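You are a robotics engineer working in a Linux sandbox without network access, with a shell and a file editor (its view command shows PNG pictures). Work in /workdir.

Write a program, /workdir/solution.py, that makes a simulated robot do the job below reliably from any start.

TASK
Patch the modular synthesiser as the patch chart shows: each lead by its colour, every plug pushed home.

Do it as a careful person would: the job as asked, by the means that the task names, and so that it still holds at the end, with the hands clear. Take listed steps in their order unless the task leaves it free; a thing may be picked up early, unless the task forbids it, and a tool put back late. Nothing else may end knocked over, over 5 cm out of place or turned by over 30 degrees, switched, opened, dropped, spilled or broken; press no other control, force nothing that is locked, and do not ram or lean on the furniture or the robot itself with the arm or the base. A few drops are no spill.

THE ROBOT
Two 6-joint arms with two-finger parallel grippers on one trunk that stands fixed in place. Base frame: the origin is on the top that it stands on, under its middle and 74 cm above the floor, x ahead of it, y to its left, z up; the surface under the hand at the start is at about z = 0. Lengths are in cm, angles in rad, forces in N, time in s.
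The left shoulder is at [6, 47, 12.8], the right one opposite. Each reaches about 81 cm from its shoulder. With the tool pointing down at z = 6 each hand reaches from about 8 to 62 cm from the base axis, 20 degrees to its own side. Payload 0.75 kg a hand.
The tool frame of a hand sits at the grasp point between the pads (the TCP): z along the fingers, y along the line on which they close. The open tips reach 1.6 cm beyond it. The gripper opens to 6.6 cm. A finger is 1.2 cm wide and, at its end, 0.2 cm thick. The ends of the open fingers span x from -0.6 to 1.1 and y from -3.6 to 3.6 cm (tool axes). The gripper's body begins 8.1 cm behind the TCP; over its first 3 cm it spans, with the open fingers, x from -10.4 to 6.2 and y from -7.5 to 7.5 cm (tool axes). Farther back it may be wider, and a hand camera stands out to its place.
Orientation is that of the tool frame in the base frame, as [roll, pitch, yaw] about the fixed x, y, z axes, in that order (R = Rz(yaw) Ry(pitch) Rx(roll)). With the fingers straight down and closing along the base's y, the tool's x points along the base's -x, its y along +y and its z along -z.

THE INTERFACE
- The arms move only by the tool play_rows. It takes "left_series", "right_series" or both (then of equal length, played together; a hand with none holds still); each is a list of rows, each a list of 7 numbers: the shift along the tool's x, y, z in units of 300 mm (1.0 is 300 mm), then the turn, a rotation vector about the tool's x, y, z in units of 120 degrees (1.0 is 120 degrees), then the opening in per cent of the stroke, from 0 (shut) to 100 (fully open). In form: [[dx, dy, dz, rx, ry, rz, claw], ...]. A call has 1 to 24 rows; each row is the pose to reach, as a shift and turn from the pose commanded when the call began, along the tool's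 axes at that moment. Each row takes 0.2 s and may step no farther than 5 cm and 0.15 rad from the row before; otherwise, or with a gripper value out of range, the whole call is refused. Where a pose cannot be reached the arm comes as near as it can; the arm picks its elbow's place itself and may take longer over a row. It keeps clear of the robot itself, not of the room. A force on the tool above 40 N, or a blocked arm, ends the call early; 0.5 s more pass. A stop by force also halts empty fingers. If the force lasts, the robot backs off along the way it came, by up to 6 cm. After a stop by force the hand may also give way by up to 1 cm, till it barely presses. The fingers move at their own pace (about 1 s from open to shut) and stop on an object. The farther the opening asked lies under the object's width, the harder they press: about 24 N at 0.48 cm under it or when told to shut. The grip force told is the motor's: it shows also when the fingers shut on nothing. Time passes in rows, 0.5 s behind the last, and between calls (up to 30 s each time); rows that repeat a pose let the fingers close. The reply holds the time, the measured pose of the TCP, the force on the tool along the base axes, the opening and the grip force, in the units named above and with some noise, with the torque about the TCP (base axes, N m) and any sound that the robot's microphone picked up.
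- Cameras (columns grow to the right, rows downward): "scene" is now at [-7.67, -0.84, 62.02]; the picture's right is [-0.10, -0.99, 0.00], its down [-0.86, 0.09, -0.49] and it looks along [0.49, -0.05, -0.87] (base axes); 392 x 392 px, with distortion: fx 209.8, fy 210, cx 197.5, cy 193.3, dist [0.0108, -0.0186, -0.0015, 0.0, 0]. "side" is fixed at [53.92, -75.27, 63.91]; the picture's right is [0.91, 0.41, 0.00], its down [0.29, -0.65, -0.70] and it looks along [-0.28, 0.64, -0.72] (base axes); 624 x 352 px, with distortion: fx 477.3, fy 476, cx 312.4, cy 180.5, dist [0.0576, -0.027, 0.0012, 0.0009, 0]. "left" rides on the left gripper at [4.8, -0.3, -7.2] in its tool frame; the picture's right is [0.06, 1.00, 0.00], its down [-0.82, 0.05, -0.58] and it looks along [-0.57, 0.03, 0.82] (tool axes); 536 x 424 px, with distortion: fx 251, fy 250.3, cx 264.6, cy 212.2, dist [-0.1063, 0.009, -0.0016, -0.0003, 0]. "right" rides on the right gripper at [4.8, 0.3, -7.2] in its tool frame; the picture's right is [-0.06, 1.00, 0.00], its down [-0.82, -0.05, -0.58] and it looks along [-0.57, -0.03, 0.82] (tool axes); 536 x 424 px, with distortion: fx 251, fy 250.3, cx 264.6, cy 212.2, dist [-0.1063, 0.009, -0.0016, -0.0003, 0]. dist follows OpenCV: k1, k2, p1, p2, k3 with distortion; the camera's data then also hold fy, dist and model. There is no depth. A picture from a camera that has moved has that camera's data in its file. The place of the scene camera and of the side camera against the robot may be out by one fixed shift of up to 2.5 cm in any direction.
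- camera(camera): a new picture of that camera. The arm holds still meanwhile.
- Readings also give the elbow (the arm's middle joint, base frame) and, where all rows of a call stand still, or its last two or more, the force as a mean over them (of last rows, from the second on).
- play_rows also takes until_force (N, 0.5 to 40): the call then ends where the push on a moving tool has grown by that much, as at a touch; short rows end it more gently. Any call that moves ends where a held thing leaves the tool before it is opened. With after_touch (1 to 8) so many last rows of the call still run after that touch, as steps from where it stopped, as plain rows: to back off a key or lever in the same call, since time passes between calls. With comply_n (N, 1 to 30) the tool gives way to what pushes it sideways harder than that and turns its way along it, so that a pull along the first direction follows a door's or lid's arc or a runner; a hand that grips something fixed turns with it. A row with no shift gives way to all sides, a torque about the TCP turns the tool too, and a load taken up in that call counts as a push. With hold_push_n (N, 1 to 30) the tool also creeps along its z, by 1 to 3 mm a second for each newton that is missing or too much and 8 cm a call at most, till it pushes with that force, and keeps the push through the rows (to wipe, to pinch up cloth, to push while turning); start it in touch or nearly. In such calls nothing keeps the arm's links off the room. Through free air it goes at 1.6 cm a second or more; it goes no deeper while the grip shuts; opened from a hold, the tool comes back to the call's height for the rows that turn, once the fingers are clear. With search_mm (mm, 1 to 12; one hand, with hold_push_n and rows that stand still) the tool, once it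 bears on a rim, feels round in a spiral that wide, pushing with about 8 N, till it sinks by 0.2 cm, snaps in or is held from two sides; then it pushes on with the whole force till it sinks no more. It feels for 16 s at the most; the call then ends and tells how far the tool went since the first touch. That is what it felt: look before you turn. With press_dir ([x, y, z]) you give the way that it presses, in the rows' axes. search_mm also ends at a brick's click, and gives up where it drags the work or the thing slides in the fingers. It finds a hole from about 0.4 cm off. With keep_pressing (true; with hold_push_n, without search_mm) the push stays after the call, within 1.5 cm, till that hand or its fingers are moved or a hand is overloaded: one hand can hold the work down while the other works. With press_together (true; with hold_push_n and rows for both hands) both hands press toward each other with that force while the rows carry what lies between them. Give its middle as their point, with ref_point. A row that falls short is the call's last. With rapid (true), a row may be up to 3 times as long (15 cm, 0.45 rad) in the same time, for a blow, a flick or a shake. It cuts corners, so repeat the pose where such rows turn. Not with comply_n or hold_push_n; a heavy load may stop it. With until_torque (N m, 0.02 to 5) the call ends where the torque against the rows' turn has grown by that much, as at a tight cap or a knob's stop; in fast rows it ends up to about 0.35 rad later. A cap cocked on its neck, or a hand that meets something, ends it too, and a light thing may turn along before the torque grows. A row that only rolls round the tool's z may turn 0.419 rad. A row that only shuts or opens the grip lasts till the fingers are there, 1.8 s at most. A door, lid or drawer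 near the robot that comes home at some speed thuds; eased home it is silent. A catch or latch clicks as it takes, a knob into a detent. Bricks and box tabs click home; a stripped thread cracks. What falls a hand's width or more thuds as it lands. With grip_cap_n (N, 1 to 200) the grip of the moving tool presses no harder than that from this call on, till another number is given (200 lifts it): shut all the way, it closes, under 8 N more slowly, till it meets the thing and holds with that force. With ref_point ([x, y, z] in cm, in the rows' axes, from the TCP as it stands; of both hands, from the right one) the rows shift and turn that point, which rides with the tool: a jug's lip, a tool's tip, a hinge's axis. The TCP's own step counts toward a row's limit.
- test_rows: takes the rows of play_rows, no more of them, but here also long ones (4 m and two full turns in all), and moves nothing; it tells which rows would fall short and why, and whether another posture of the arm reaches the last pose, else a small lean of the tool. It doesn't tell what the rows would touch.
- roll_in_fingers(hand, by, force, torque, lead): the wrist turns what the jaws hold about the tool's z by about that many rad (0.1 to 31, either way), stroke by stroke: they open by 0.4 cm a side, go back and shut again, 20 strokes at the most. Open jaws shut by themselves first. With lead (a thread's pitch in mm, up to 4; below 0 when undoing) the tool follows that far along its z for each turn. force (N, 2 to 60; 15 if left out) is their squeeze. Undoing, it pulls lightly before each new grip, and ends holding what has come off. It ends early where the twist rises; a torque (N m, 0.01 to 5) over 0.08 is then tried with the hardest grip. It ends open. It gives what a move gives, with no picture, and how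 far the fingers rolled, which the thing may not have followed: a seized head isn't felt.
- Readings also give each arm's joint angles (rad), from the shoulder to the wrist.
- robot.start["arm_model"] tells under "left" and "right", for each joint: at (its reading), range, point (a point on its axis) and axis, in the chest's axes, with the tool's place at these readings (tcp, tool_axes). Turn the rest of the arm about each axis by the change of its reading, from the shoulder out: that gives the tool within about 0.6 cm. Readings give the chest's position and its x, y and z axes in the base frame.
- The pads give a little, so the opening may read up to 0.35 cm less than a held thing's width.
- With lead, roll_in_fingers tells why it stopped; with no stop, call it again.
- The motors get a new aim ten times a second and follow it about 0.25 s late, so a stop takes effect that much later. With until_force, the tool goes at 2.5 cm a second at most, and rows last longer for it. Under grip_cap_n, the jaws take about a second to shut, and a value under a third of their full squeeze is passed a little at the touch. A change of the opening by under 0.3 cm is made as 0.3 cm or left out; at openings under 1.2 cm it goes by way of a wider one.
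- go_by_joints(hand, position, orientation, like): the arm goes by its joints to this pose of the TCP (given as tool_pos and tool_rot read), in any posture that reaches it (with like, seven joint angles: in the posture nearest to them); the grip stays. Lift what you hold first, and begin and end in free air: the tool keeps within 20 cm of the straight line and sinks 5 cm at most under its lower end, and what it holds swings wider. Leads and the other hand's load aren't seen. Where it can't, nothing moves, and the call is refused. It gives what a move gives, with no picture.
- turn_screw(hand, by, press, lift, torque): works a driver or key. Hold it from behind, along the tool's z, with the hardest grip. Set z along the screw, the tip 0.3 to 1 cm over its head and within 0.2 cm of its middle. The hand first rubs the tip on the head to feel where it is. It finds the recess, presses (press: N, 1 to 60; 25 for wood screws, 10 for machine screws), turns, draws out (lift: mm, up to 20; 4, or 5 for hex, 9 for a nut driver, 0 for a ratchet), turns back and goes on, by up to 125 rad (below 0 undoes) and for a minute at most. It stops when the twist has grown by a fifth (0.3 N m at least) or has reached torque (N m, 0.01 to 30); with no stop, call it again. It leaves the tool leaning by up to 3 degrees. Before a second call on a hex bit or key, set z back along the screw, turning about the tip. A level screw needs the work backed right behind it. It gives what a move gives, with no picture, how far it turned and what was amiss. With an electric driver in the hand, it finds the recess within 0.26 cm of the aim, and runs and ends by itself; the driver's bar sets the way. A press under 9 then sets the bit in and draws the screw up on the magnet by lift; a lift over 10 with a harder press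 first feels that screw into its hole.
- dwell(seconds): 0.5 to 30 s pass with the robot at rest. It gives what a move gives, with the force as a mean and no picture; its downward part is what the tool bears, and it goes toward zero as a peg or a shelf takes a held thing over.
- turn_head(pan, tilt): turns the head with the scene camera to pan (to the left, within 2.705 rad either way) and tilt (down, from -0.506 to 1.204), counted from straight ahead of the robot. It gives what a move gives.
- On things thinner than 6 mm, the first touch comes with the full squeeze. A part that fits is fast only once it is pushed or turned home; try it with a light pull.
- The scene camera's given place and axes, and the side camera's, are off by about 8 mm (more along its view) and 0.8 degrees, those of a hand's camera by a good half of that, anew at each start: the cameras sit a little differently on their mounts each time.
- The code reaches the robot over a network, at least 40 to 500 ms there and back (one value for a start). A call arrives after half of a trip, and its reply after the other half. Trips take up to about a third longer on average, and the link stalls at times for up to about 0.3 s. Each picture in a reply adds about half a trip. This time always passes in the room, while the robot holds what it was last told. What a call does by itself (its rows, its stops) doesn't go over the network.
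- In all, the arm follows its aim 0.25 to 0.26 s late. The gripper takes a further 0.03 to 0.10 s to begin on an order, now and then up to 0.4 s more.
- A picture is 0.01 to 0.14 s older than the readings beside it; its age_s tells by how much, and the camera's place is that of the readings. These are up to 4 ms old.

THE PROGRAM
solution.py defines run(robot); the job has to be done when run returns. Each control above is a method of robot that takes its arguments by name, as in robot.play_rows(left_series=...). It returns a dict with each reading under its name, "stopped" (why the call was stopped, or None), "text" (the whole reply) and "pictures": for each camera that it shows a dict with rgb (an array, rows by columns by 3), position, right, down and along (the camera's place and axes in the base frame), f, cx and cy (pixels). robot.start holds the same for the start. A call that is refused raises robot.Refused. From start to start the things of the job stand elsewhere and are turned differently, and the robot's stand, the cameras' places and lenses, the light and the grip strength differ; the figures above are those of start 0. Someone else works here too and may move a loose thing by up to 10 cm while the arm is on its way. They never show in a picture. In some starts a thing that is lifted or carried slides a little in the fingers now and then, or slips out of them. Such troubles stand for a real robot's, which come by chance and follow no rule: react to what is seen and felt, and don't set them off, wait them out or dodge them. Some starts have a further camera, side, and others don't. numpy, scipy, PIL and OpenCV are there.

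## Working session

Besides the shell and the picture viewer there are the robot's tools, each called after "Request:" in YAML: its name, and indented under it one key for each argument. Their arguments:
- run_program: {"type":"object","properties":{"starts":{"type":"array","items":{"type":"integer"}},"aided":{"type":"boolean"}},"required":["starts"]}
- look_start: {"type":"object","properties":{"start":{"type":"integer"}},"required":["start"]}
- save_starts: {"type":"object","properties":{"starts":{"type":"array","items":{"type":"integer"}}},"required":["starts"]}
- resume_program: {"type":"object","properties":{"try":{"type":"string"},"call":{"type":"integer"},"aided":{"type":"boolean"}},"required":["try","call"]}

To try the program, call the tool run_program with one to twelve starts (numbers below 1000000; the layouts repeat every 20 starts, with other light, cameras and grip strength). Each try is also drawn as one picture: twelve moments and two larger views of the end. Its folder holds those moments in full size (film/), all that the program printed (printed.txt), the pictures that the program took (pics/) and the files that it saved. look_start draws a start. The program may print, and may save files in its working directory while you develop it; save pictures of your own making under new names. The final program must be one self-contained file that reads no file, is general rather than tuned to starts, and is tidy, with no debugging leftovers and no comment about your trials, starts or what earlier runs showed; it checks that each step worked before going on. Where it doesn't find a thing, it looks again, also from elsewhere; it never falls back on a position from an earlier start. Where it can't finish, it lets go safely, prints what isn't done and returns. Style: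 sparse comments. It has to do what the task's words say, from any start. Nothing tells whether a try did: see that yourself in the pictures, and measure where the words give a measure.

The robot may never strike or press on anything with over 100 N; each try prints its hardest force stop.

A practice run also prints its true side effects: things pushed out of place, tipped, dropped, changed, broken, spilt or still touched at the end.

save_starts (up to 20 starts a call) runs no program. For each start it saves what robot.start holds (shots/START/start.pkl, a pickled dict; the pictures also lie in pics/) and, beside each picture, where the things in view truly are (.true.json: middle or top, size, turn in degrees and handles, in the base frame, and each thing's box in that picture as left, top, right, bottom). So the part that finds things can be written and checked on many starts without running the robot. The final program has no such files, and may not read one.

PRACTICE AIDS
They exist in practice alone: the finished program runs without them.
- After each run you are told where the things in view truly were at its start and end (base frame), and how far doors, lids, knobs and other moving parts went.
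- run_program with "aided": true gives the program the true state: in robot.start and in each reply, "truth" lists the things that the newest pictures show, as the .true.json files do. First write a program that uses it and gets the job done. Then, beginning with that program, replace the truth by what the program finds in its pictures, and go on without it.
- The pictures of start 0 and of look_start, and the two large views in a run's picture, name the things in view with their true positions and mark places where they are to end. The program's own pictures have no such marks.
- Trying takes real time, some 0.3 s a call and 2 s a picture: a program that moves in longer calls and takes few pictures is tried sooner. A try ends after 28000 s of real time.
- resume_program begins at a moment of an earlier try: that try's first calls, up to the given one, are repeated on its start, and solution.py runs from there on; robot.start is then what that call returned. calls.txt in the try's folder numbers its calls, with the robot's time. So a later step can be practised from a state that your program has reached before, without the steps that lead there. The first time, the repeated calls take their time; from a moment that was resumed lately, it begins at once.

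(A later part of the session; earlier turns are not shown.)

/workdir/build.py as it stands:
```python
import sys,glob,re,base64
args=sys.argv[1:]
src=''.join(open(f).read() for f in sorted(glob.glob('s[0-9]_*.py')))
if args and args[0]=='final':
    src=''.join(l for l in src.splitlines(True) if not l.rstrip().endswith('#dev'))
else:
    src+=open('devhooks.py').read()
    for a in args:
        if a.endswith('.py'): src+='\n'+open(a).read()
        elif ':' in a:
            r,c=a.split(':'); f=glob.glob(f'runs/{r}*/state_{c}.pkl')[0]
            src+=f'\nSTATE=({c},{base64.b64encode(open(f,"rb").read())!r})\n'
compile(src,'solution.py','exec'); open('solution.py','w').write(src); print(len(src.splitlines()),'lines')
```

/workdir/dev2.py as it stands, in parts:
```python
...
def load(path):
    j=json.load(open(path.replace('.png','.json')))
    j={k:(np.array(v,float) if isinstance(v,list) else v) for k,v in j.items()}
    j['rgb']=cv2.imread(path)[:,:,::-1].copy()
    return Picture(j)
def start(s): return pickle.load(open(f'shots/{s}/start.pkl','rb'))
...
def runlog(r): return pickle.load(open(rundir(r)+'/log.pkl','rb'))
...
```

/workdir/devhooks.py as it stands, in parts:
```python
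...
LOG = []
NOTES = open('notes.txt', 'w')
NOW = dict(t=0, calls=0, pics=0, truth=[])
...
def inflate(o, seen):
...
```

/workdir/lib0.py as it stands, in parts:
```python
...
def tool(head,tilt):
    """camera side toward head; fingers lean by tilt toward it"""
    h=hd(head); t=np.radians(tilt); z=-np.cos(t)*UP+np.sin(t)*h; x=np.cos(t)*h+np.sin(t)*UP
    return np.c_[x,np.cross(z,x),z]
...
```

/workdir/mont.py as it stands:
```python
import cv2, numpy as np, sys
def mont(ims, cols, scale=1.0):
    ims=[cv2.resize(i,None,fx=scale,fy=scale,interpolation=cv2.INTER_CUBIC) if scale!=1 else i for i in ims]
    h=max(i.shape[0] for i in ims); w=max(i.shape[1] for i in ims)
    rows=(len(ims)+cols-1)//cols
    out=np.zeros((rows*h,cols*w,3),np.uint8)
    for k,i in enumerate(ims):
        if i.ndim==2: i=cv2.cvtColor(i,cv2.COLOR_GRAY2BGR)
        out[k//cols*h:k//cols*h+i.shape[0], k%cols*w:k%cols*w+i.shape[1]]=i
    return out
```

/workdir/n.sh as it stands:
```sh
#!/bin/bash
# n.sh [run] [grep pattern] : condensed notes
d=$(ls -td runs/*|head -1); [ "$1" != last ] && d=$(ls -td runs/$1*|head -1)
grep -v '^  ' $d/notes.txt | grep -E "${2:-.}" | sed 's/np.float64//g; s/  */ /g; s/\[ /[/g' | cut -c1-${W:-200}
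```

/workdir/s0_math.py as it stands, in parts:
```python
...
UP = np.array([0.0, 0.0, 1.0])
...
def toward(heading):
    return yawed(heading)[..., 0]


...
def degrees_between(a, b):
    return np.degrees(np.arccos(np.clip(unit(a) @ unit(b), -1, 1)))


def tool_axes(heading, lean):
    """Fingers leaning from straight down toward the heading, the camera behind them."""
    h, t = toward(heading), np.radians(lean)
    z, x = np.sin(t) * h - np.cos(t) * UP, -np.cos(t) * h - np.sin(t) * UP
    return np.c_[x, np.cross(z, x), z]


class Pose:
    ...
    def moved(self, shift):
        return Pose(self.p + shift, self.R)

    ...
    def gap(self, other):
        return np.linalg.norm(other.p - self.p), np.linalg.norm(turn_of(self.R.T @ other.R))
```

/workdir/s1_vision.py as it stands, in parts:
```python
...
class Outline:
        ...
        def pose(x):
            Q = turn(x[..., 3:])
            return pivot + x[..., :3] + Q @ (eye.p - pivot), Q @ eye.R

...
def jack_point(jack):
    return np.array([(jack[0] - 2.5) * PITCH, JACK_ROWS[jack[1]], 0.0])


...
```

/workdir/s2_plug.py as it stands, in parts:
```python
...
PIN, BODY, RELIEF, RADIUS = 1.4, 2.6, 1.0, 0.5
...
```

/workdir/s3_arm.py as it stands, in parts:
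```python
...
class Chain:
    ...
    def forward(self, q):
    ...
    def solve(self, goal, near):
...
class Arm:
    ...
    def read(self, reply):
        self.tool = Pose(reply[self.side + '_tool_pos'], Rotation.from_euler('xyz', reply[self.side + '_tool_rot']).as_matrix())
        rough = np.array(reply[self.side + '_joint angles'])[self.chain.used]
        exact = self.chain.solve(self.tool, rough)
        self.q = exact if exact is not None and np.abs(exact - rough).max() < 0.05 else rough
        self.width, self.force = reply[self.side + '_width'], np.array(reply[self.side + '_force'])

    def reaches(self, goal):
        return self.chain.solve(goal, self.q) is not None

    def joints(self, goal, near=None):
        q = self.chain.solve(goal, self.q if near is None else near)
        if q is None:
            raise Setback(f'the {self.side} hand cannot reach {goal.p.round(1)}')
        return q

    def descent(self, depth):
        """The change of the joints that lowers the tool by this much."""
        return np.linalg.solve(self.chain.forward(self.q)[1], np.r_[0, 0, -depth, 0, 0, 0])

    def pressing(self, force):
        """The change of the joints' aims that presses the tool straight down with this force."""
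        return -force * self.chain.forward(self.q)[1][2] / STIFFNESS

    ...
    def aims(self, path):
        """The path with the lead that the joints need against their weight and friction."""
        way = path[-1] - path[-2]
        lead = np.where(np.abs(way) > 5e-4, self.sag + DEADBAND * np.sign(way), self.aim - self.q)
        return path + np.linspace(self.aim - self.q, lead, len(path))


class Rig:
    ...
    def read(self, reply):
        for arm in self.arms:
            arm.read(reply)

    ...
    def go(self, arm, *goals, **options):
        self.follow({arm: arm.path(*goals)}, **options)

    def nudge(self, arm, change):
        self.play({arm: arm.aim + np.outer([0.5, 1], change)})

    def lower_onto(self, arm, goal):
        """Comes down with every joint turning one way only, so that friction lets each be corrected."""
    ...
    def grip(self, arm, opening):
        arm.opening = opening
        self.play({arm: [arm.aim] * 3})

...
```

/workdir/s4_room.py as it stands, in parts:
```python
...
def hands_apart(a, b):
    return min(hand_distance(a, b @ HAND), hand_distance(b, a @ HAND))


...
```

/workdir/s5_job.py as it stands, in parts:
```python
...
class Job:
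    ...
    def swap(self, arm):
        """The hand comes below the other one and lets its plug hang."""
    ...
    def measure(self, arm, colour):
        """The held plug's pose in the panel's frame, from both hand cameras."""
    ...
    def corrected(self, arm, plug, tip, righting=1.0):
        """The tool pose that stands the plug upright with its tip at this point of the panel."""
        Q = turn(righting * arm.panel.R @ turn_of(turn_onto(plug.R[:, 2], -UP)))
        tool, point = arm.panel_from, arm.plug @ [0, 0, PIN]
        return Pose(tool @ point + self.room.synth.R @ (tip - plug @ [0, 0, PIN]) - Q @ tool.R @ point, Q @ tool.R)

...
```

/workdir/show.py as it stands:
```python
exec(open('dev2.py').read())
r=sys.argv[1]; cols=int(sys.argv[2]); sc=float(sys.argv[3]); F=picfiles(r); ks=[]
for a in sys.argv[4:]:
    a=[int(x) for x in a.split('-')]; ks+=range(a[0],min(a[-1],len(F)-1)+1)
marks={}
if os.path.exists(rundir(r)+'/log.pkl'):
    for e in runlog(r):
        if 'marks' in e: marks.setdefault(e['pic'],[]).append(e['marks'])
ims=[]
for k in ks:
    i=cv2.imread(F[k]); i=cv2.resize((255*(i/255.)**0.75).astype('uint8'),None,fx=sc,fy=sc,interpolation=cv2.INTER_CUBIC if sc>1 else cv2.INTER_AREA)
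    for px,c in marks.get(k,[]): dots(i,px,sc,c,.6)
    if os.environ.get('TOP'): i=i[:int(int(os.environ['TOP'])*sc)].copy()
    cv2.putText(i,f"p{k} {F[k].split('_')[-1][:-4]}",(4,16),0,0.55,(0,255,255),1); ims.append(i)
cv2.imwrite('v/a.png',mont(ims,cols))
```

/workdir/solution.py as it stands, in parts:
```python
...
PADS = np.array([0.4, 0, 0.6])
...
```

View /workdir/v/a.png

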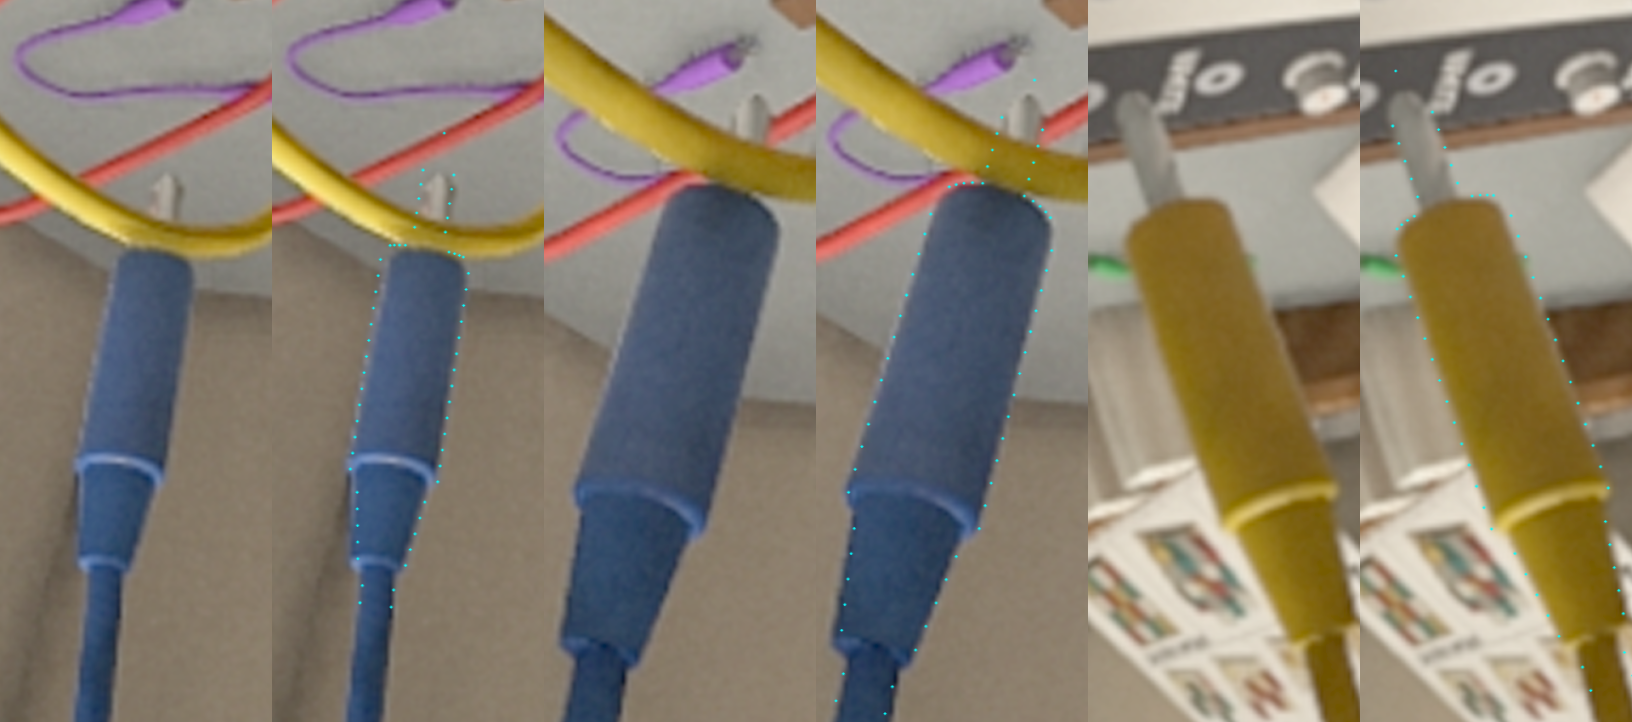

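```bash
cd /workdir && cat > t14.py <<'E'
exec(open('dev2.py').read())
def note(*a): pass
st=start(0); arm=Arm(st,'left'); sh=arm.chain.points[1]*[1,1,0]
print(sh, arm.chain.low, arm.chain.high)
for z in (24,30,39,42,45,48):
    s=f'z {z}: '
    for lean in (0,12,25,40,55,70):
        rs=[r for r in range(20,80) if arm.reaches(Pose(sh+r*toward(-60)+z*UP,tool_axes(-60,lean)))]
        s+=f' L{lean}:{(min(rs),max(rs)) if rs else None}'
    print(s)
for s in range(20):
    a=Arm(start(s),'left'); print(s,a.chain.points[1].round(1),end='; ')
E
python3 t14.py
```

```text
[ 5.99 47.02  0.  ] [-2.984 -0.2    0.25  -2.984  0.2   -2.984] [2.984 1.152 3.037 2.984 2.129 2.984]
z 24:  L0:(30, 51) L12:(35, 56) L25:(39, 61) L40:(43, 67) L55:(46, 72) L70:(70, 76)
z 30:  L0:(30, 47) L12:(34, 52) L25:(38, 57) L40:(43, 63) L55:(47, 69) L70:(60, 74)
z 39:  L0:(26, 29) L12:(30, 43) L25:(35, 49) L40:(41, 56) L55:(46, 63) L70:(49, 69)
z 42:  L0:None L12:(28, 38) L25:(34, 46) L40:(40, 53) L55:(45, 61) L70:(49, 67)
z 45:  L0:None L12:None L25:(31, 42) L40:(38, 50) L55:(44, 58) L70:(48, 65)
z 48:  L0:None L12:None L25:(28, 36) L40:(36, 46) L55:(42, 54) L70:(47, 62)
0 [ 6.  47.  12.8]; 1 [ 6.  47.  12.8]; 2 [ 6.  47.  12.8]; 3 [ 6.  47.  12.8]; 4 [ 6.  47.  12.8]; 5 [ 6.  47.  12.8]; 6 [ 6.  47.  12.8]; 7 [ 6.  47.  12.8]; 8 [ 6.  47.  12.8]; 9 [ 6.  47.  12.8]; 10 [ 6.  47.  12.8]; 11 [ 6.  47.  12.8]; 12 [ 6.  47.  12.8]; 13 [ 6.  47.  12.8]; 14 [ 6.  47.  12.8]; 15 [ 6.  47.  12.8]; 16 [ 6.  47.  12.8]; 17 [ 6.  47.  12.8]; 18 [ 6.  47.  12.8]; 19 [ 6.  47.  12.8]; 
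```

View /workdir/runs/016_start0/film.png

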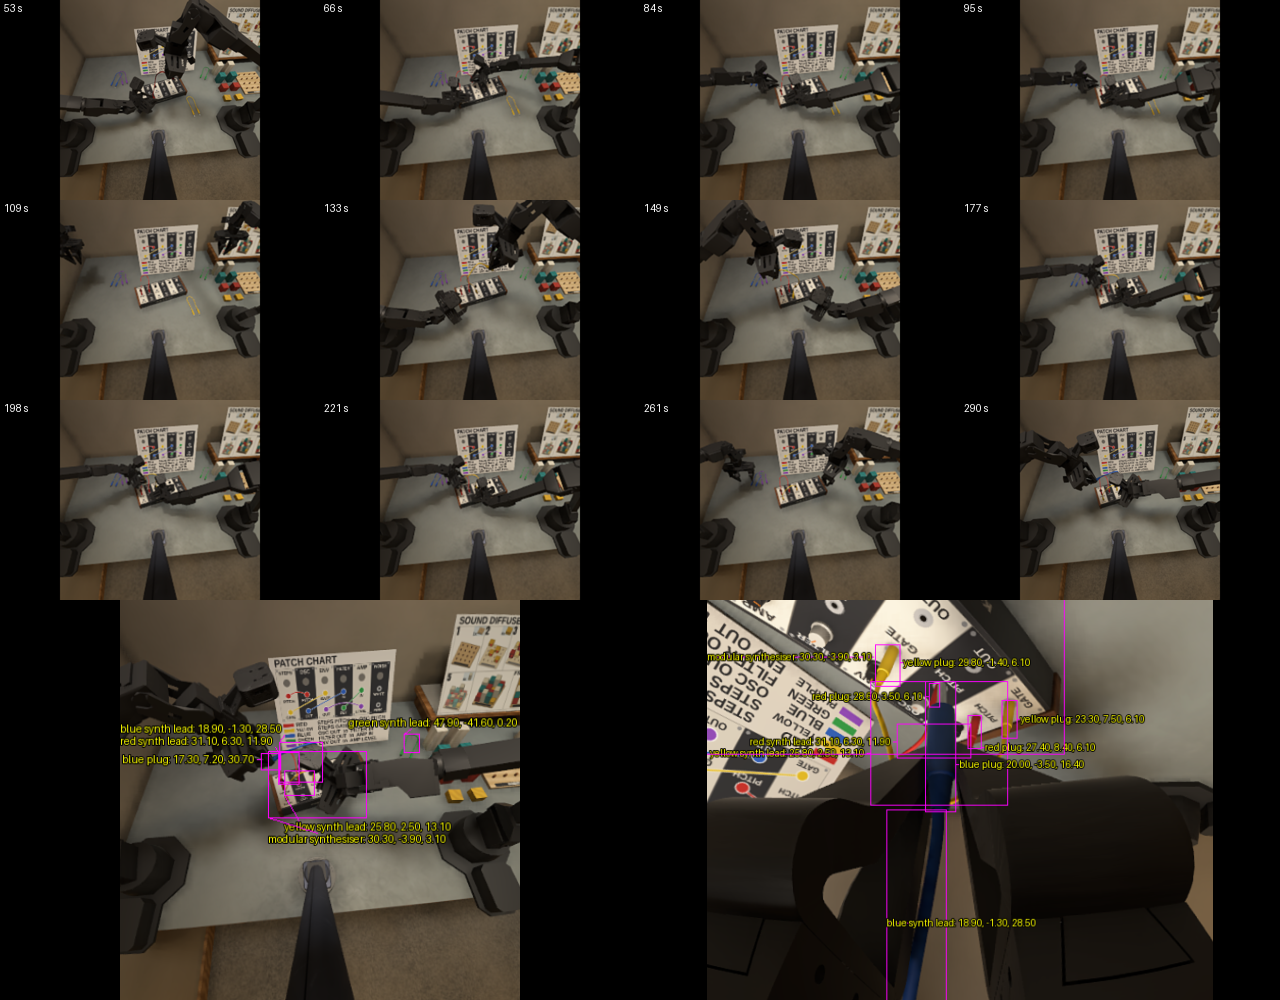

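```bash
cd /workdir && cat > t15.py <<'E'
exec(open('dev2.py').read())
src=open('devhooks.py').read().replace("open('notes.txt', 'w')","sys.stdout")
exec(src)
def state(r,c): return inflate(pickle.load(open(glob.glob(f'runs/{r}*/state_{c}.pkl')[0],'rb')),{})
if __name__=='__main__':
  for c in (97,220):
    job=state('016',c); rig=job.rig
    def play(aims,**o):
        a,b=rig.arms
        for i in range(len(aims[a])):
            A,B=a.chain.pose(aims[a][i]),b.chain.pose(aims[b][i])
            print(i,A.p,B.p,round(hands_apart(A,B),1),round(np.linalg.norm(A.p-B.p),1))
    rig.play=play; rig.grip=lambda *a:None
    job.swap(min(rig.arms,key=lambda a:a.plug.R[2,2]) if c==220 else min(rig.arms,key=lambda a:a.upright))
    print([(a.side,a.upright,a.tool.p) for a in rig.arms])
E
python3 t15.py; grep -A1 'stopped in row' runs/016*/notes.txt | cut -c1-700 | head -3
```

```text
0 [17.89 -0.23 21.23] [17.39 -5.83 37.88] 3.9 17.6
1 [17.96  0.69 21.61] [17.48 -6.06 37.16] 4.2 17.0
2 [18.02  2.1  22.18] [17.6  -6.49 35.99] 5.2 16.3
3 [18.1   3.93 22.91] [17.77 -7.02 34.49] 7.5 15.9
4 [18.3   5.18 24.06] [17.94 -7.68 32.72] 8.8 15.5
5 [18.47  6.53 25.34] [18.19 -7.48 30.72] 8.4 15.0
6 [18.35  7.14 26.71] [18.45 -7.3  28.61] 7.0 14.6
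7 [18.09  7.3  28.11] [18.68 -7.12 26.47] 6.2 14.5
8 [17.84  7.45 29.48] [18.88 -6.91 24.4 ] 7.0 15.3
9 [17.61  7.59 30.77] [18.6  -6.18 22.73] 8.0 16.0
10 [17.41  7.01 31.94] [18.31 -5.45 21.27] 9.0 16.4
11 [17.25  6.37 32.93] [18.18 -4.12 20.42] 8.6 16.4
12 [17.12  5.87 33.71] [18.1  -3.09 19.77] 7.4 16.6
13 [17.04  5.58 34.18] [17.99 -2.41 19.34] 6.6 16.9
14 [17.    5.49 34.34] [17.94 -2.17 19.18] 6.4 17.0
15 [17.    5.49 34.34] [17.94 -2.17 19.18] 6.4 17.0
[('left', True, array([17.83, -0.58, 19.88])), ('right', False, array([16.9 , -6.  , 38.18]))]
0 [16.97  5.95 37.42] [23.39  2.74 19.09] 2.9 19.7
1 [17.07  6.2  36.73] [23.09  1.91 19.49] 2.4 18.8
2 [17.21  6.64 35.61] [22.63  0.63 20.08] 2.5 17.5
3 [17.4   7.19 34.18] [22.03 -1.03 20.85] 4.3 16.3
4 [17.59  7.85 32.49] [21.24 -2.83 21.89] 7.5 15.5
5 [17.85  7.66 30.62] [20.1  -4.51 23.34] 8.0 14.4
6 [18.12  7.48 28.65] [18.88 -6.29 24.87] 7.6 14.3
7 [18.36  7.29 26.65] [18.41 -6.87 27.19] 7.1 14.2
8 [18.55  7.05 24.73] [18.13 -7.13 29.65] 8.6 15.0
9 [18.28  6.29 23.14] [17.85 -7.38 31.97] 10.4 16.3
10 [17.98  5.52 21.74] [17.58 -7.15 34.08] 10.1 17.7
11 [17.84  4.16 20.94] [17.35 -6.55 35.82] 8.4 18.3
12 [17.75  3.12 20.32] [17.2  -6.02 37.2 ] 7.5 19.2
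13 [17.64  2.43 19.91] [17.09 -5.74 38.05] 7.3 19.9
14 [17.58  2.18 19.76] [17.05 -5.66 38.34] 7.4 20.2
15 [17.58  2.18 19.76] [17.05 -5.66 38.34] 7.4 20.2
[('left', False, array([16.98,  5.8 , 37.57])), ('right', False, array([23.23,  2.81, 18.88]))]
[221 p36] TEXT ['stops so far: 1, the hardest at 40 N', 'stopped in row 7 (right hand): the force on the tool passed its limit at 40 N (the readings are from after the stop); the commanded pose is now the measured one']
[221 p36] Traceback (most recent call last):
--
```

```bash
cd /workdir && python3 - <<'E'
exec(open('dev2.py').read())
for e in runlog('016'):
    if 'force' in e and e['call']>=216: print(e['call'],e['side'],e['p'],e['force'],e['moment'],e['width'],e['q'])
E
python3 - <<'E'
import cv2
i=cv2.imread('/workdir/runs/016_start0/film/11_290s.png'); print(i.shape)
j=cv2.imread('/workdir/runs/016_start0/film.png')[600:,700:1220]
i=cv2.resize((255*(i[60:260,80:320]/255.)**.6).astype('uint8'),None,fx=4,fy=4,interpolation=cv2.INTER_CUBIC)
j=cv2.resize((255*(j/255.)**.6).astype('uint8'),None,fx=2,fy=2,interpolation=cv2.INTER_CUBIC)[:800,200:800]
cv2.imwrite('/workdir/v/a.png',cv2.hconcat([i,j]))
E
```

```text
216 right [22.29  2.26 19.01] [-1.1 -7.7 -1.7] [0.14, -0.02, 0.23] 3.19 [ 1.442  0.15   1.773 -0.939  0.655  0.851]
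218 right [23.2   2.79 18.85] [-2.1 -6.9 -0.2] [-0.12, 0.06, -0.26] 3.19 [ 1.418  0.168  1.759 -0.944  0.624  0.837]
220 right [23.23  2.81 18.88] [-1.9 -7.7 -0.3] [-0.15, -0.14, -0.16] 0.59 [ 1.418  0.169  1.757 -0.944  0.625  0.839]
221 left [16.3   6.65 32.81] [-2.3  3.9 -3.6] [-0.11, -0.07, -0.03] 0.86 [ 1.347 -0.162  1.533 -0.059  1.175  0.1  ]
221 right [19.5  -2.45 17.86] [-0.4  3.1  1.1] [-0.66, 0.03, -0.22] 0.59 [ 1.448  0.042  1.847 -0.615  0.765  0.6  ]
(400, 640, 3)
```

View /workdir/v/a.png

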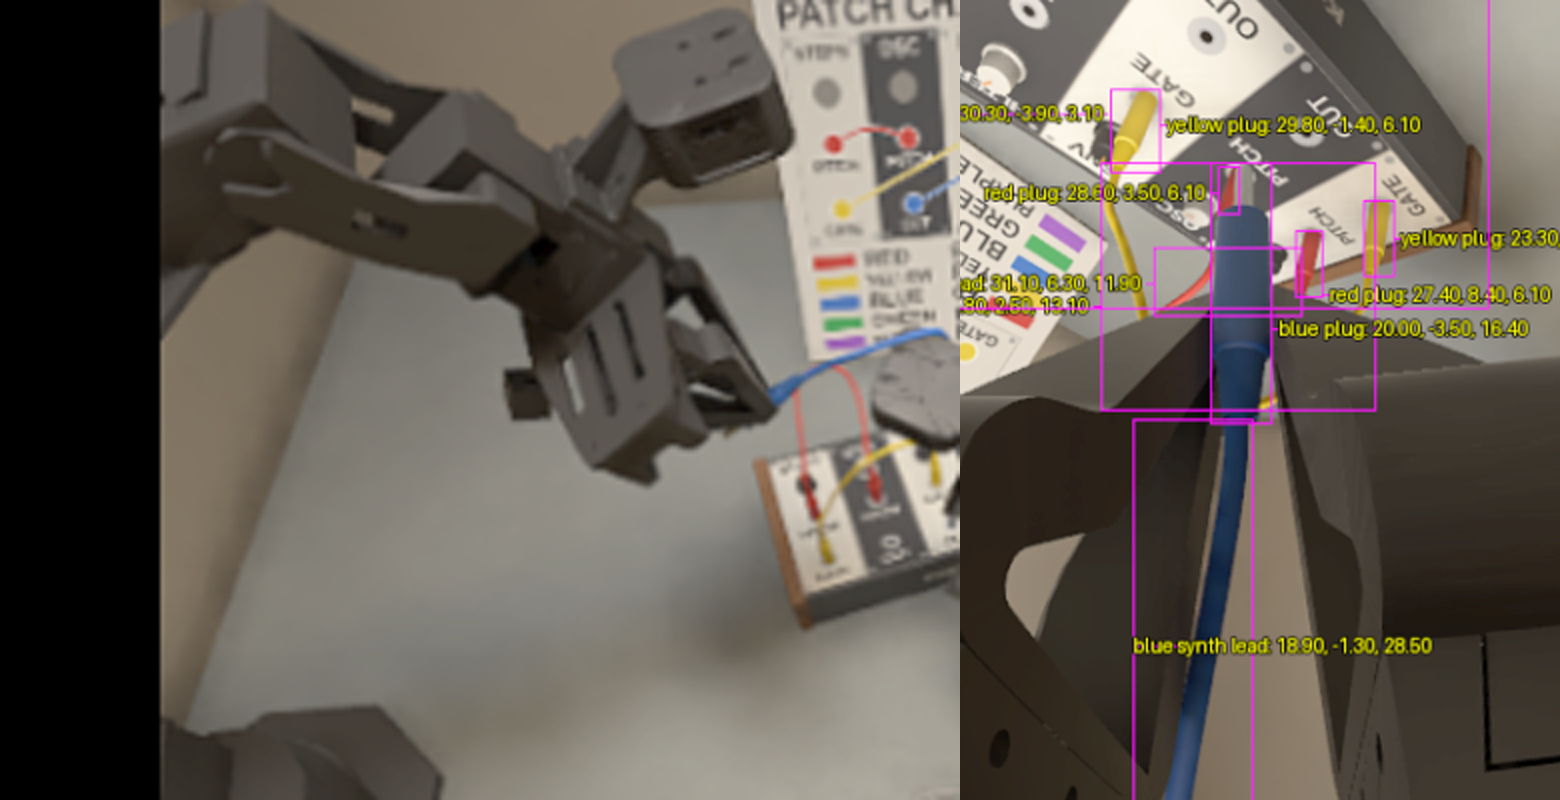

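```bash
cd /workdir && grep -l 'search_mm\|hold_push' runs/*/solution.py e*.py 2>/dev/null; ls runs; ls *.py; for f in $(grep -l 'search_mm\|hold_push' runs/*/solution.py); do echo $f; grep -n 'search_mm\|hold_push' $f | cut -c1-200; done
```

```text
runs/004_start0/solution.py
exp.py
002_start0
003_start0
004_start0
005_start20
005_start21
005_start22
005_start23
005_start24
005_start25
005_start26
005_start27
005_start28
005_start29
006_start30
006_start32
006_start36
006_start39
007_start0
008_start0
009_start0
010_start0
011_start0
012_start0
013_start0
014_start0
015_start0
016_start0
build.py
colstat.py
crop.py
dev.py
dev2.py
devhooks.py
e1.py
e2.py
e3.py
e4.py
e5.py
e6.py
exp.py
fitpanel.py
kin.py
lib0.py
mont.py
panel.py
s0_math.py
s1_vision.py
s2_plug.py
s3_arm.py
s4_room.py
s5_job.py
show.py
solution.py
t1.py
t10.py
t11.py
t12.py
t13.py
t14.py
t15.py
t2.py
t3.py
t4.py
t5.py
t6.py
t7.py
t8.py
t9.py
tpanel.py
runs/004_start0/solution.py
228:    o=L.play([(L.p,L.R)]*6,hold_push_n=12,search_mm=5,press_dir=pd); print(o['text']); L.p,L.R=L.mp,L.mR
```

```bash
cd /workdir && sed -n 205,245p runs/004_start0/solution.py | cut -c1-220; tail -60 runs/004_start0/printed.txt | cut -c1-260; ls -la --time-style=full-iso runs/005*/calls.txt runs/006*/calls.txt | cut -c30-
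```

```text
        # in-hand pose from the pick geometry
        d=cv2.undistortPoints(np.array([[[258.5,115.]]]),np.array([[p['f'],0,p['cx']],[0,p['fy'],p['cy']],[0,0,1]]),p['dist'])[0,0]
        d=L.mR.T@Rc@np.r_[d,1]; c=L.mR.T@(tc-L.mp); dn=np.array([-np.sin(.698),0,np.cos(.698)])
        ax=np.array([np.cos(.698),0,np.sin(.698)]); face=c+d*(1.11-c@dn)/(d@dn); W['tip']=face+1.3*ax; W['ax']=ax
        tip=W['A'].T@(L.mp+L.mR@W['tip']-W['C'])-J
        print('look',n,round(fr,2),'C',W['C'],'tiptool',W['tip'],'tip-jack',tip,'axis',W['A'].T@L.mR@ax)
        return tip
    def target(h):
        a=L.mR@W['ax']; w=np.cross(a,-W['A'][:,2]); Rn=expr(w)@L.mR
        return W['C']+W['A']@(J+[0,0,h])-Rn@W['tip'],Rn
    def precise(p,Rn):
        qt=L.c.ik(p,Rn,L.q); qc=L.c.ik(L.p,L.R,L.q); qn=qt+(qc-L.q if W.get('same') else 0); W['same']=True
        back=qn+np.array([.012,-.035,-.03,.012,.015,.015])
        ps=[L.c.fk(q)[:2] for q in (back,back,qn+(back-qn)*.5,qn,qn)]
        L.play(L.line(*ps[0],2)+ps[1:])
    R.go([20,-2,14],tool(220,-55))
    L.go(C+A@J+[-2,0,20],tool(180,-50),step=2)
    L.go(C+A@J+[-2,0,8],step=2,hold=2); look()
    precise(*target(2.)); look(.5)
    precise(*target(1.)); look(.3)
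    precise(*target(1.)); look(.3); cam(robot,'right')
    L.go(L.p-W['A'][:,2]*2.5,step=.2,until_force=5); look(.3); cam(robot,'right')
    pd=[float(x) for x in L.R.T@-W['A'][:,2]]
    o=L.play([(L.p,L.R)]*6,hold_push_n=12,search_mm=5,press_dir=pd); print(o['text']); L.p,L.R=L.mp,L.mR
    look(.5); cam(robot,'right'); print([t for t in LOG[-1]['o']['truth'] if 'red plug' in t['name']])
  finally:
    pickle.dump(LOG,open('log.pkl','wb'))
48.2 right at [19.86 -2.3  14.05] err [-0.14 -0.3   0.05] [-0.3  0.1  0.5] F [ 0.3 -5.8 -0.4] w 6.6 0.0 []
49.6 left at [25.24  8.53 26.01] err [-0.201 -0.167  1.31 ] [-1.2  0.3 -0.4] F [-0.3 -0.8  4. ] w 0.84 24.2 []
51.8 left at [25.72  8.35 13.92] err [ 0.279 -0.347  1.22 ] [-1.3  0.1 -0.1] F [-1.  -1.6  2.7] w 0.84 23.8 []
look 95 0.32 C [30.917 -4.52   4.824] tiptool [ 3.14  -0.309  4.083] tip-jack [-0.255 -1.456  4.315] axis [-0.002  0.046 -0.999]
53.9 left at [27.5   8.13 12.81] err [ 0.189 -0.289  1.234] [-1.4 -0.   0.1] F [ 0.2 -1.8  2.8] w 0.84 24.3 []
look 78 0.29 C [30.97  -4.548  5.04 ] tiptool [ 3.157 -0.346  4.097] tip-jack [ 0.495 -0.077  3.112] axis [ 0.015 -0.006 -1.   ]
55.7 left at [27.4   8.37 10.68] err [ 0.24  -0.437  1.2  ] [-1.7 -0.1  0. ] F [ 0.  -1.   3.5] w 0.84 24.2 []
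look 83 0.3 C [31.066 -4.449  4.901] tiptool [ 3.124 -0.33   4.069] tip-jack [ 0.173 -0.129  1.107] axis [ 0.009 -0.004 -1.   ]
57.8 left at [27.51  8.55 10.58] err [ 0.276 -0.405  1.209] [-1.7 -0.1 -0. ] F [-0.5  0.2  2.7] w 0.84 24.0 []
look 84 0.31 C [31.103 -4.454  4.946] tiptool [ 3.099 -0.336  4.049] tip-jack [-0.028 -0.01   1.047] axis [-0.003 -0.    -1.   ]
59.6 left at [27.62  8.48 10.54] err [ 0.484 -0.371  3.665] [-1.3 -0.9 -0.5] F [ 0.2 -1.4  1.1] w 0.84 24.1 ["stopped in row 5 (left hand): the force on the tool changed by as much as was asked; the commanded pose now lies on the row's line, as far along as th
look 86 0.32 C [31.086 -4.439  4.919] tiptool [ 3.129 -0.334  4.074] tip-jack [0.071 0.135 1.046] axis [-0.01   0.017 -1.   ]
75.2 left at [26.64  7.77  8.68] err [-0.98 -0.71 -1.86] [ 0.4 -0.3  4.2] F [-0.1 -0.4  2.3] w 0.84 24.2 ['the left tool went since the first touch: [-0.94, -0.73, -1.79]', 'stopped in row 6 (left hand): it sank and bears again, or is held from two sides; the 
t: 75.2
left_tool_pos: [26.64, 7.77, 8.68]
left_tool_rot: [-3.105, 0.853, -3.054]
left_force: [-0.1, -0.4, 2.3]
left_mean force: [-0.31, 1.55, 9.54]
left_moment: [-0.04, 0.19, -0.07]
left_width: 0.84
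left_finger_force: 24.2
left_joint angles: [1.431, 0.34, 0.0, 1.843, -0.988, 1.114, 2.039]
left_elbow: [8.21, 31.49, 39.09]
right_tool_pos: [19.99, -2.16, 14.12]
right_tool_rot: [-3.135, 0.954, -2.433]
right_force: [-1.2, 0.1, 0.1]
right_mean force: [0.05, -0.16, -0.42]
right_moment: [0.03, 0.04, 0.03]
right_width: 6.6
right_finger_force: 0.2
right_joint angles: [1.527, 0.11, 0.0, 2.037, -1.272, 0.681, 1.751]
right_elbow: [6.41, -37.78, 41.99]
left joints allow a turn about the tool's z of: [5.061, -0.873]
the left tool went since the first touch: [-0.94, -0.73, -1.79]
chest position: [-0.01, 0.02, 12.79]
chest axes: [[1.0, 0.0, 0.0], [0.0, 1.0, 0.0], [0.0, 0.0, 1.0]]
head pan, tilt: [-0.101, 1.054]
stopped in row 6 (left hand): it sank and bears again, or is held from two sides; the commanded pose is now the measured one
look 85 0.29 C [31.475 -4.385  4.766] tiptool [ 3.108 -0.335  4.056] tip-jack [ 0.361 -1.217 -0.658] axis [-0.019  0.035 -0.999]
[{'name': 'red plug', 'centre': [24.8, 7.9, 5.5], 'size': [1.0, 1.0, 5.0], 'yaw': 131.0, 'tilt': 90, 'foot_top_z': [4.8, 6.1]}, {'name': 'red plug', 'centre': [28.8, 8.5, 7.4], 'size': [1.0, 1.0, 5.0], 'yaw': 84.0, 'tilt': 18, 'foot_top_z': [4.8, 9.9]}]
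970-01-01 00:00:00.000000000 +0000 runs/005_start20/calls.txt
970-01-01 00:00:00.000000000 +0000 runs/005_start21/calls.txt
970-01-01 00:00:00.000000000 +0000 runs/005_start22/calls.txt
970-01-01 00:00:00.000000000 +0000 runs/005_start23/calls.txt
970-01-01 00:00:00.000000000 +0000 runs/005_start24/calls.txt
970-01-01 00:00:00.000000000 +0000 runs/005_start25/calls.txt
970-01-01 00:00:00.000000000 +0000 runs/005_start26/calls.txt
970-01-01 00:00:00.000000000 +0000 runs/005_start27/calls.txt
970-01-01 00:00:00.000000000 +0000 runs/005_start28/calls.txt
970-01-01 00:00:00.000000000 +0000 runs/005_start29/calls.txt
970-01-01 00:00:00.000000000 +0000 runs/006_start30/calls.txt
970-01-01 00:00:00.000000000 +0000 runs/006_start32/calls.txt
970-01-01 00:00:00.000000000 +0000 runs/006_start36/calls.txt
970-01-01 00:00:00.000000000 +0000 runs/006_start39/calls.txt
```

```bash
cd /workdir && cat > e7.py <<'E'
def stir(job, arm, radius):
    J = arm.chain.forward(arm.q)[1]
    ring = radius * toward(np.arange(0, 361, 60)) * np.r_[0.6, np.ones(6)][:, None]
    steps = np.linalg.solve(J, np.c_[np.r_[ring, np.zeros((1, 3))], np.zeros((8, 3))].T).T
    job.rig.play({arm: arm.aim + steps})


def push2(job, arm, mouth, stop=None, limit=27):
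    rig = job.rig
    snaps, rest = rig.snaps, arm.force[2]
    depth, gain, stirred = mouth.p[2] - arm.tool.p[2], 1.0, False
    for _ in range(30):
        load = arm.force[2] - rest
        if gain < 0.1 and not stirred and load > (4 if depth < 0.45 else 10):
            stir(job, arm, 0.6)
            stirred = True
        else:
            stirred = False
            if depth < -0.15:
                onward = arm.descent(0.28 if np.linalg.norm((arm.tool.p - mouth.p)[:2]) < 0.13 else 0.1)
            else:
                onward = arm.descent(0.28 if depth < 0.2 else 0.4) if gain > 0.12 else arm.pressing(3.5)
            rig.nudge(arm, arm.joints(mouth.moved(-depth * UP)) - arm.q + onward)
        depth, gain = mouth.p[2] - arm.tool.p[2], mouth.p[2] - arm.tool.p[2] - depth
        note('stir' if stirred else 'push', arm.tool.p - mouth.p, arm.force, arm.width)
        load = arm.force[2] - rest
        if rig.snaps > snaps or not arm.holds or depth > 2 or load > (11 if depth < 0.45 else limit):
            break
        if stop and depth > 0.7 and load > stop:
            break
    rig.nudge(arm, arm.q + arm.sag - arm.aim)
    return rig.snaps > snaps


def pull(job, arm):
    rig = job.rig
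    start = arm.tool
    for _ in range(14):
        height = arm.tool.p[2] - start.p[2]
        rig.nudge(arm, arm.joints(start.moved(height * UP)) - arm.q + (arm.pressing(-4) if height < 0.5 else arm.descent(-0.6)))
        note('pull', arm.tool.p - start.p, arm.force, arm.width)
        if arm.tool.p[2] - start.p[2] > 1.7:
            break
    rig.go(arm, arm.tool.moved(2 * UP), speed=1, free=False)


def hover(job, arm, colour, jack):
    rig, hole = job.rig, jack_point(jack)
    plug = job.measure(arm, colour)
    for _ in range(3):
        goal = job.corrected(arm, plug, hole + 0.55 * UP)
        if arm.tool.gap(goal)[0] > 4.5:
            rig.go(arm, goal.moved(2 * UP), speed=2)
        rig.lower_onto(arm, goal)
        plug = job.measure(arm, colour)
        miss = plug @ [0, 0, PIN] - hole
        note('HOVER', miss, degrees_between(plug.R[:, 2], -UP))
        if np.linalg.norm(miss[:2]) < 0.22 and degrees_between(plug.R[:, 2], -UP) < 4:
            break
    return plug


def resumed(job):
    rig = job.rig
    arm, colour = rig.right, 'yellow'
    for jack, off in (((2, 0), (0, 0)), ((2, 1), (0, 0)), ((2, 0), (0.25, 0)), ((2, 0), (0, -0.25))):
        plug = hover(job, arm, colour, jack)
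        ok = push2(job, arm, job.corrected(arm, plug, jack_point(jack) + np.r_[off, 0], 0.3))
        note('RESULT', jack, ok)
        job.measure(arm, colour)
        pull(job, arm)
    jack = (2, 0)
    plug = hover(job, arm, colour, jack)
    ok = push2(job, arm, job.corrected(arm, plug, jack_point(jack), 0.3), stop=7)
    note('HALF', ok)
    rig.grip(arm, 2.2)
    plug = job.measure(arm, colour)
    axis = arm.plug.R[:, 2]
    along = (arm.plug.p - PADS) @ axis
    note('along', along)
    rig.go(arm, arm.tool.moved(UP * (3.35 - along)), speed=0.7, free=False)
    rig.grip(arm, 0)
    plug = job.measure(arm, colour)
    note('regripped', arm.width, (arm.plug.p - PADS) @ arm.plug.R[:, 2])
    ok = push2(job, arm, arm.tool.moved(0.6 * UP), limit=32)
    note('RESULT', ok)
    rig.grip(arm, 2.2)
    job.measure(arm, colour)
E
python3 build.py e7.py 016:107
```

```text
1358 lines
```

Request:
resume_program:
  try: "016_start0"
  call: 107
  aided: true

```text
start 0: the program ran to its end; ended at 222 s after 61 calls; force stops 0; side effects: synth yellow lead a is still touched; synth yellow lead b is still touched; synth red lead is still touched; picture: runs/017_start0/film.png
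truly, at the start (base frame, cm): red synth lead middle [29.1, 23.5, 0.2]; red plug middle [21.3, 22.4, 0.5], turned 112.0 degrees; red plug middle [22.6, 19.0, 0.5], turned 112.0 degrees; yellow synth lead middle [21.3, -23.7, 0.2]; yellow plug middle [13.4, -23.0, 0.5], turned 98.0 degrees; yellow plug middle [13.9, -26.6, 0.5], turned 98.0 degrees; blue synth lead middle [48.4, 27.7, 0.2]; blue plug middle [41.3, 31.3, 0.5], turned 77.0 degrees; blue plug middle [40.5, 27.8, 0.5], turned 76.0 degrees; green synth lead middle [47.9, -41.6, 0.2]; green plug middle [42.3, -36.0, 0.5], turned 58.0 degrees; green plug middle [40.4, -39.1, 0.5], turned 58.0 degrees; purple synth lead middle [49.4, 23.9, 0.4]; purple plug middle [41.4, 23.4, 0.5], turned 105.0 degrees; purple plug middle [42.5, 20.3, 0.5], turned 104.0 degrees; modular synthesiser middle [30.2, -3.7, 3.1], turned -77.0 degrees
truly, at the end (base frame, cm): red synth lead middle [31.3, 5.8, 11.8]; red plug middle [27.3, 8.4, 6.1], turned 21.0 degrees; red plug middle [28.5, 3.5, 6.1], turned 124.0 degrees; yellow synth lead middle [27.8, 0.0, 15.8]; yellow plug middle [25.6, -2.5, 6.1], turned -141.0 degrees; yellow plug middle [31.8, 5.3, 12.0], turned -63.0 degrees; blue synth lead middle [48.4, 27.7, 0.2]; blue plug middle [41.3, 31.3, 0.5], turned 77.0 degrees; blue plug middle [40.5, 27.8, 0.5], turned 76.0 degrees; green synth lead middle [47.9, -41.6, 0.2]; green plug middle [42.3, -36.0, 0.5], turned 58.0 degrees; green plug middle [40.4, -39.1, 0.5], turned 58.0 degrees; purple synth lead middle [49.4, 23.9, 0.4]; purple plug middle [41.4, 23.4, 0.5], turned 105.0 degrees; purple plug middle [42.5, 20.3, 0.5], turned 104.0 degrees; modular synthesiser middle [30.3, -4.0, 3.1], turned -76.0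 degrees
<run_path>.Setback: the panel is not made out
```

```bash
cd /workdir; W=170 ./n.sh 017 '.' | grep -v 'panel' | head -150
```

```text
[109 p2] plug [0.56, 0.34] in hand [2.26 -0.01 1.46] [0.9 0. 0.45] face [-1.63 -2.57 4.14] axis [-0.01 -0.13] [([27.6, -2.9, 10.3], 11), ([31.9, 5.3, 12.4], 1)]
[112 p2] lowered [-0.12 -0.12 -0.1 ]
[114 p4] plug [0.74, 0.4] in hand [2.25 -0.02 1.41] [0.92 0.01 0.39] face [-2.52 -0.06 2.09] axis [-0. -0.06] [([29.7, -1.5, 8.2], 3), ([31.9, 5.3, 12.3], 1)]
[114 p4] HOVER [0.01 -0.24 0.69] 3.23
[117 p4] lowered [0. 0.02 0.11]
[119 p6] plug [0.7, 0.4] in hand [2.26 -0.02 1.38] [0.93 0. 0.37] face [-2.61 0.13 2.23] axis [0.01 -0.01] [([29.8, -1.4, 8.3], 0), ([31.9, 5.3, 12.3], 1)]
[119 p6] HOVER [-0.06 0.01 0.83] 0.91
[120 p6] push [-0.02 -0. 0.4 ] [0.5 1.6 3.3] 0.84
[121 p6] push [-0.05 -0.03 0.09] [0.7 1.3 3.2] 0.84
[122 p6] push [-0.05 -0.05 -0.24] [0.3 1. 3.5] 0.84
[123 p6] push [0.03 -0.02 -0.49] [-0.3 -3.4 5.5] 0.84
[124 p6] push [0.03 -0.01 -0.69] [-1.4 -5.7 5.9] 0.84
[125 p6] push [0.01 -0.03 -1.04] [-1.5 -5.7 7.6] 0.84
[126 p6] push [0.12 0.03 -1.1 ] [-5.2 -8.9 11.4] 0.84
[127 p6] push [0.14 0.05 -1.11] [-4.4 -7.5 15. ] 0.84
[128 p6] stir [0.16 0.03 -1.41] [0. -5.3 12.1] 0.84
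[129 p6] push [0.13 0.02 -1.44] [0. -5.3 14.2] 0.84
[130 p6] TEXT ['heard: snap']
[130 p6] stir [0.1 -0.03 -1.88] [1.8 -2.1 9.5] 0.84
[131 p6] RESULT (2, 0) True
[133 p8] plug [0.8, 0.26] in hand [2.08 -0.04 1.15] [0.93 -0.01 0.38] face [-2.52 0.08 -0.02] axis [0.01 -0. ] [([29.8, -1.4, 6.1], 0), ([31.8, 5.3, 12.2], 1)]
[134 p8] pull [0.01 -0.01 0.01] [0.5 2. -6.2] 0.84
[135 p8] pull [0.01 -0.01 0.03] [-1.2 2.4 -8.8] 0.84
[136 p8] pull [0. -0.01 0.18] [-0.8 2.1 -10. ] 0.84
[137 p8] pull [0.03 0.02 0.33] [-0.7 1.7 -12.4] 0.84
[138 p8] TEXT ['heard: pop']
[138 p8] pull [0.43 0.19 1.99] [-0.4 -2. -4.4] 0.84
[141 p10] plug [0.76, 0.0] in hand [2.14 -0.06 1.26] [0.92 -0.01 0.38] face [-2.61 0.71 3.72] axis [-0. 0.04] [([30.2, -1.3, 10.0], 4), ([31.8, 5.3, 12.1], 1)]
[145 p10] lowered [0.04 0.02 -0.09]
[147 p12] plug [0.74, 0.44] in hand [2.15 -0.04 1.02] [0.96 -0.01 0.27] face [-2.62 -4.19 2.11] axis [0.01 -0.12] [([25.7, -2.3, 8.2], 6), ([31.8, 5.3, 12.1], 2)]
[147 p12] HOVER [-0.06 -0.25 0.72] 6.88
[150 p12] lowered [-0.02 0.1 0. ]
[152 p14] plug [0.82, 0.48] in hand [2.16 -0.05 1. ] [0.96 -0.01 0.27] face [-2.7 -4.11 2.19] axis [-0.01 -0. ] [([25.7, -2.3, 8.3], 1), ([31.8, 5.3, 12.1], 2)]
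[152 p14] HOVER [-0.16 -0.02 0.79] 0.33
[153 p14] push [0.07 -0.02 0.54] [-1. 1.9 1.7] 0.84
[154 p14] push [0.07 -0.12 0.18] [0.2 1.4 2.8] 0.84
[155 p14] push [0.09 -0.11 0.05] [-0.1 0.2 2.7] 0.84
[156 p14] push [0.01 -0.16 -0.3 ] [0.9 -0.9 3.5] 0.84
[157 p14] push [0.01 0. -0.53] [-1.7 -4. 6. ] 0.84
[158 p14] push [0.1 0.01 -0.69] [-1.5 -5.3 7.7] 0.84
[159 p14] push [0.1 -0.02 -0.98] [0.3 -4.9 6.8] 0.84
[160 p14] push [0.09 0. -1.03] [-0.4 -6.2 11.8] 0.84
[161 p14] push [0.1 0.09 -1.05] [-2.5 -7. 14.1] 0.84
[162 p14] stir [0.07 0.03 -1.25] [-0.3 -6. 12.4] 0.84
[163 p14] push [0.07 0.01 -1.27] [-1.3 -7.4 17. ] 0.84
[164 p14] stir [0.33 0.02 -1.67] [4. -2.1 12. ] 0.64
[165 p14] push [0.32 0.03 -1.68] [6.9 -0.9 14.3] 0.64
[166 p14] TEXT ['heard: snap']
[166 p14] stir [0.27 0.03 -2.08] [6.7 0.5 9.5] 0.64
[167 p14] RESULT (2, 1) True
[168 p15] Traceback (most recent call last):
[168 p15] t 221.5 real time 194.45 cpu 4.16
```

```bash
cd /workdir && python3 show.py 017 3 0.9 5 7 8 13-15
```

```text
(no output)
```

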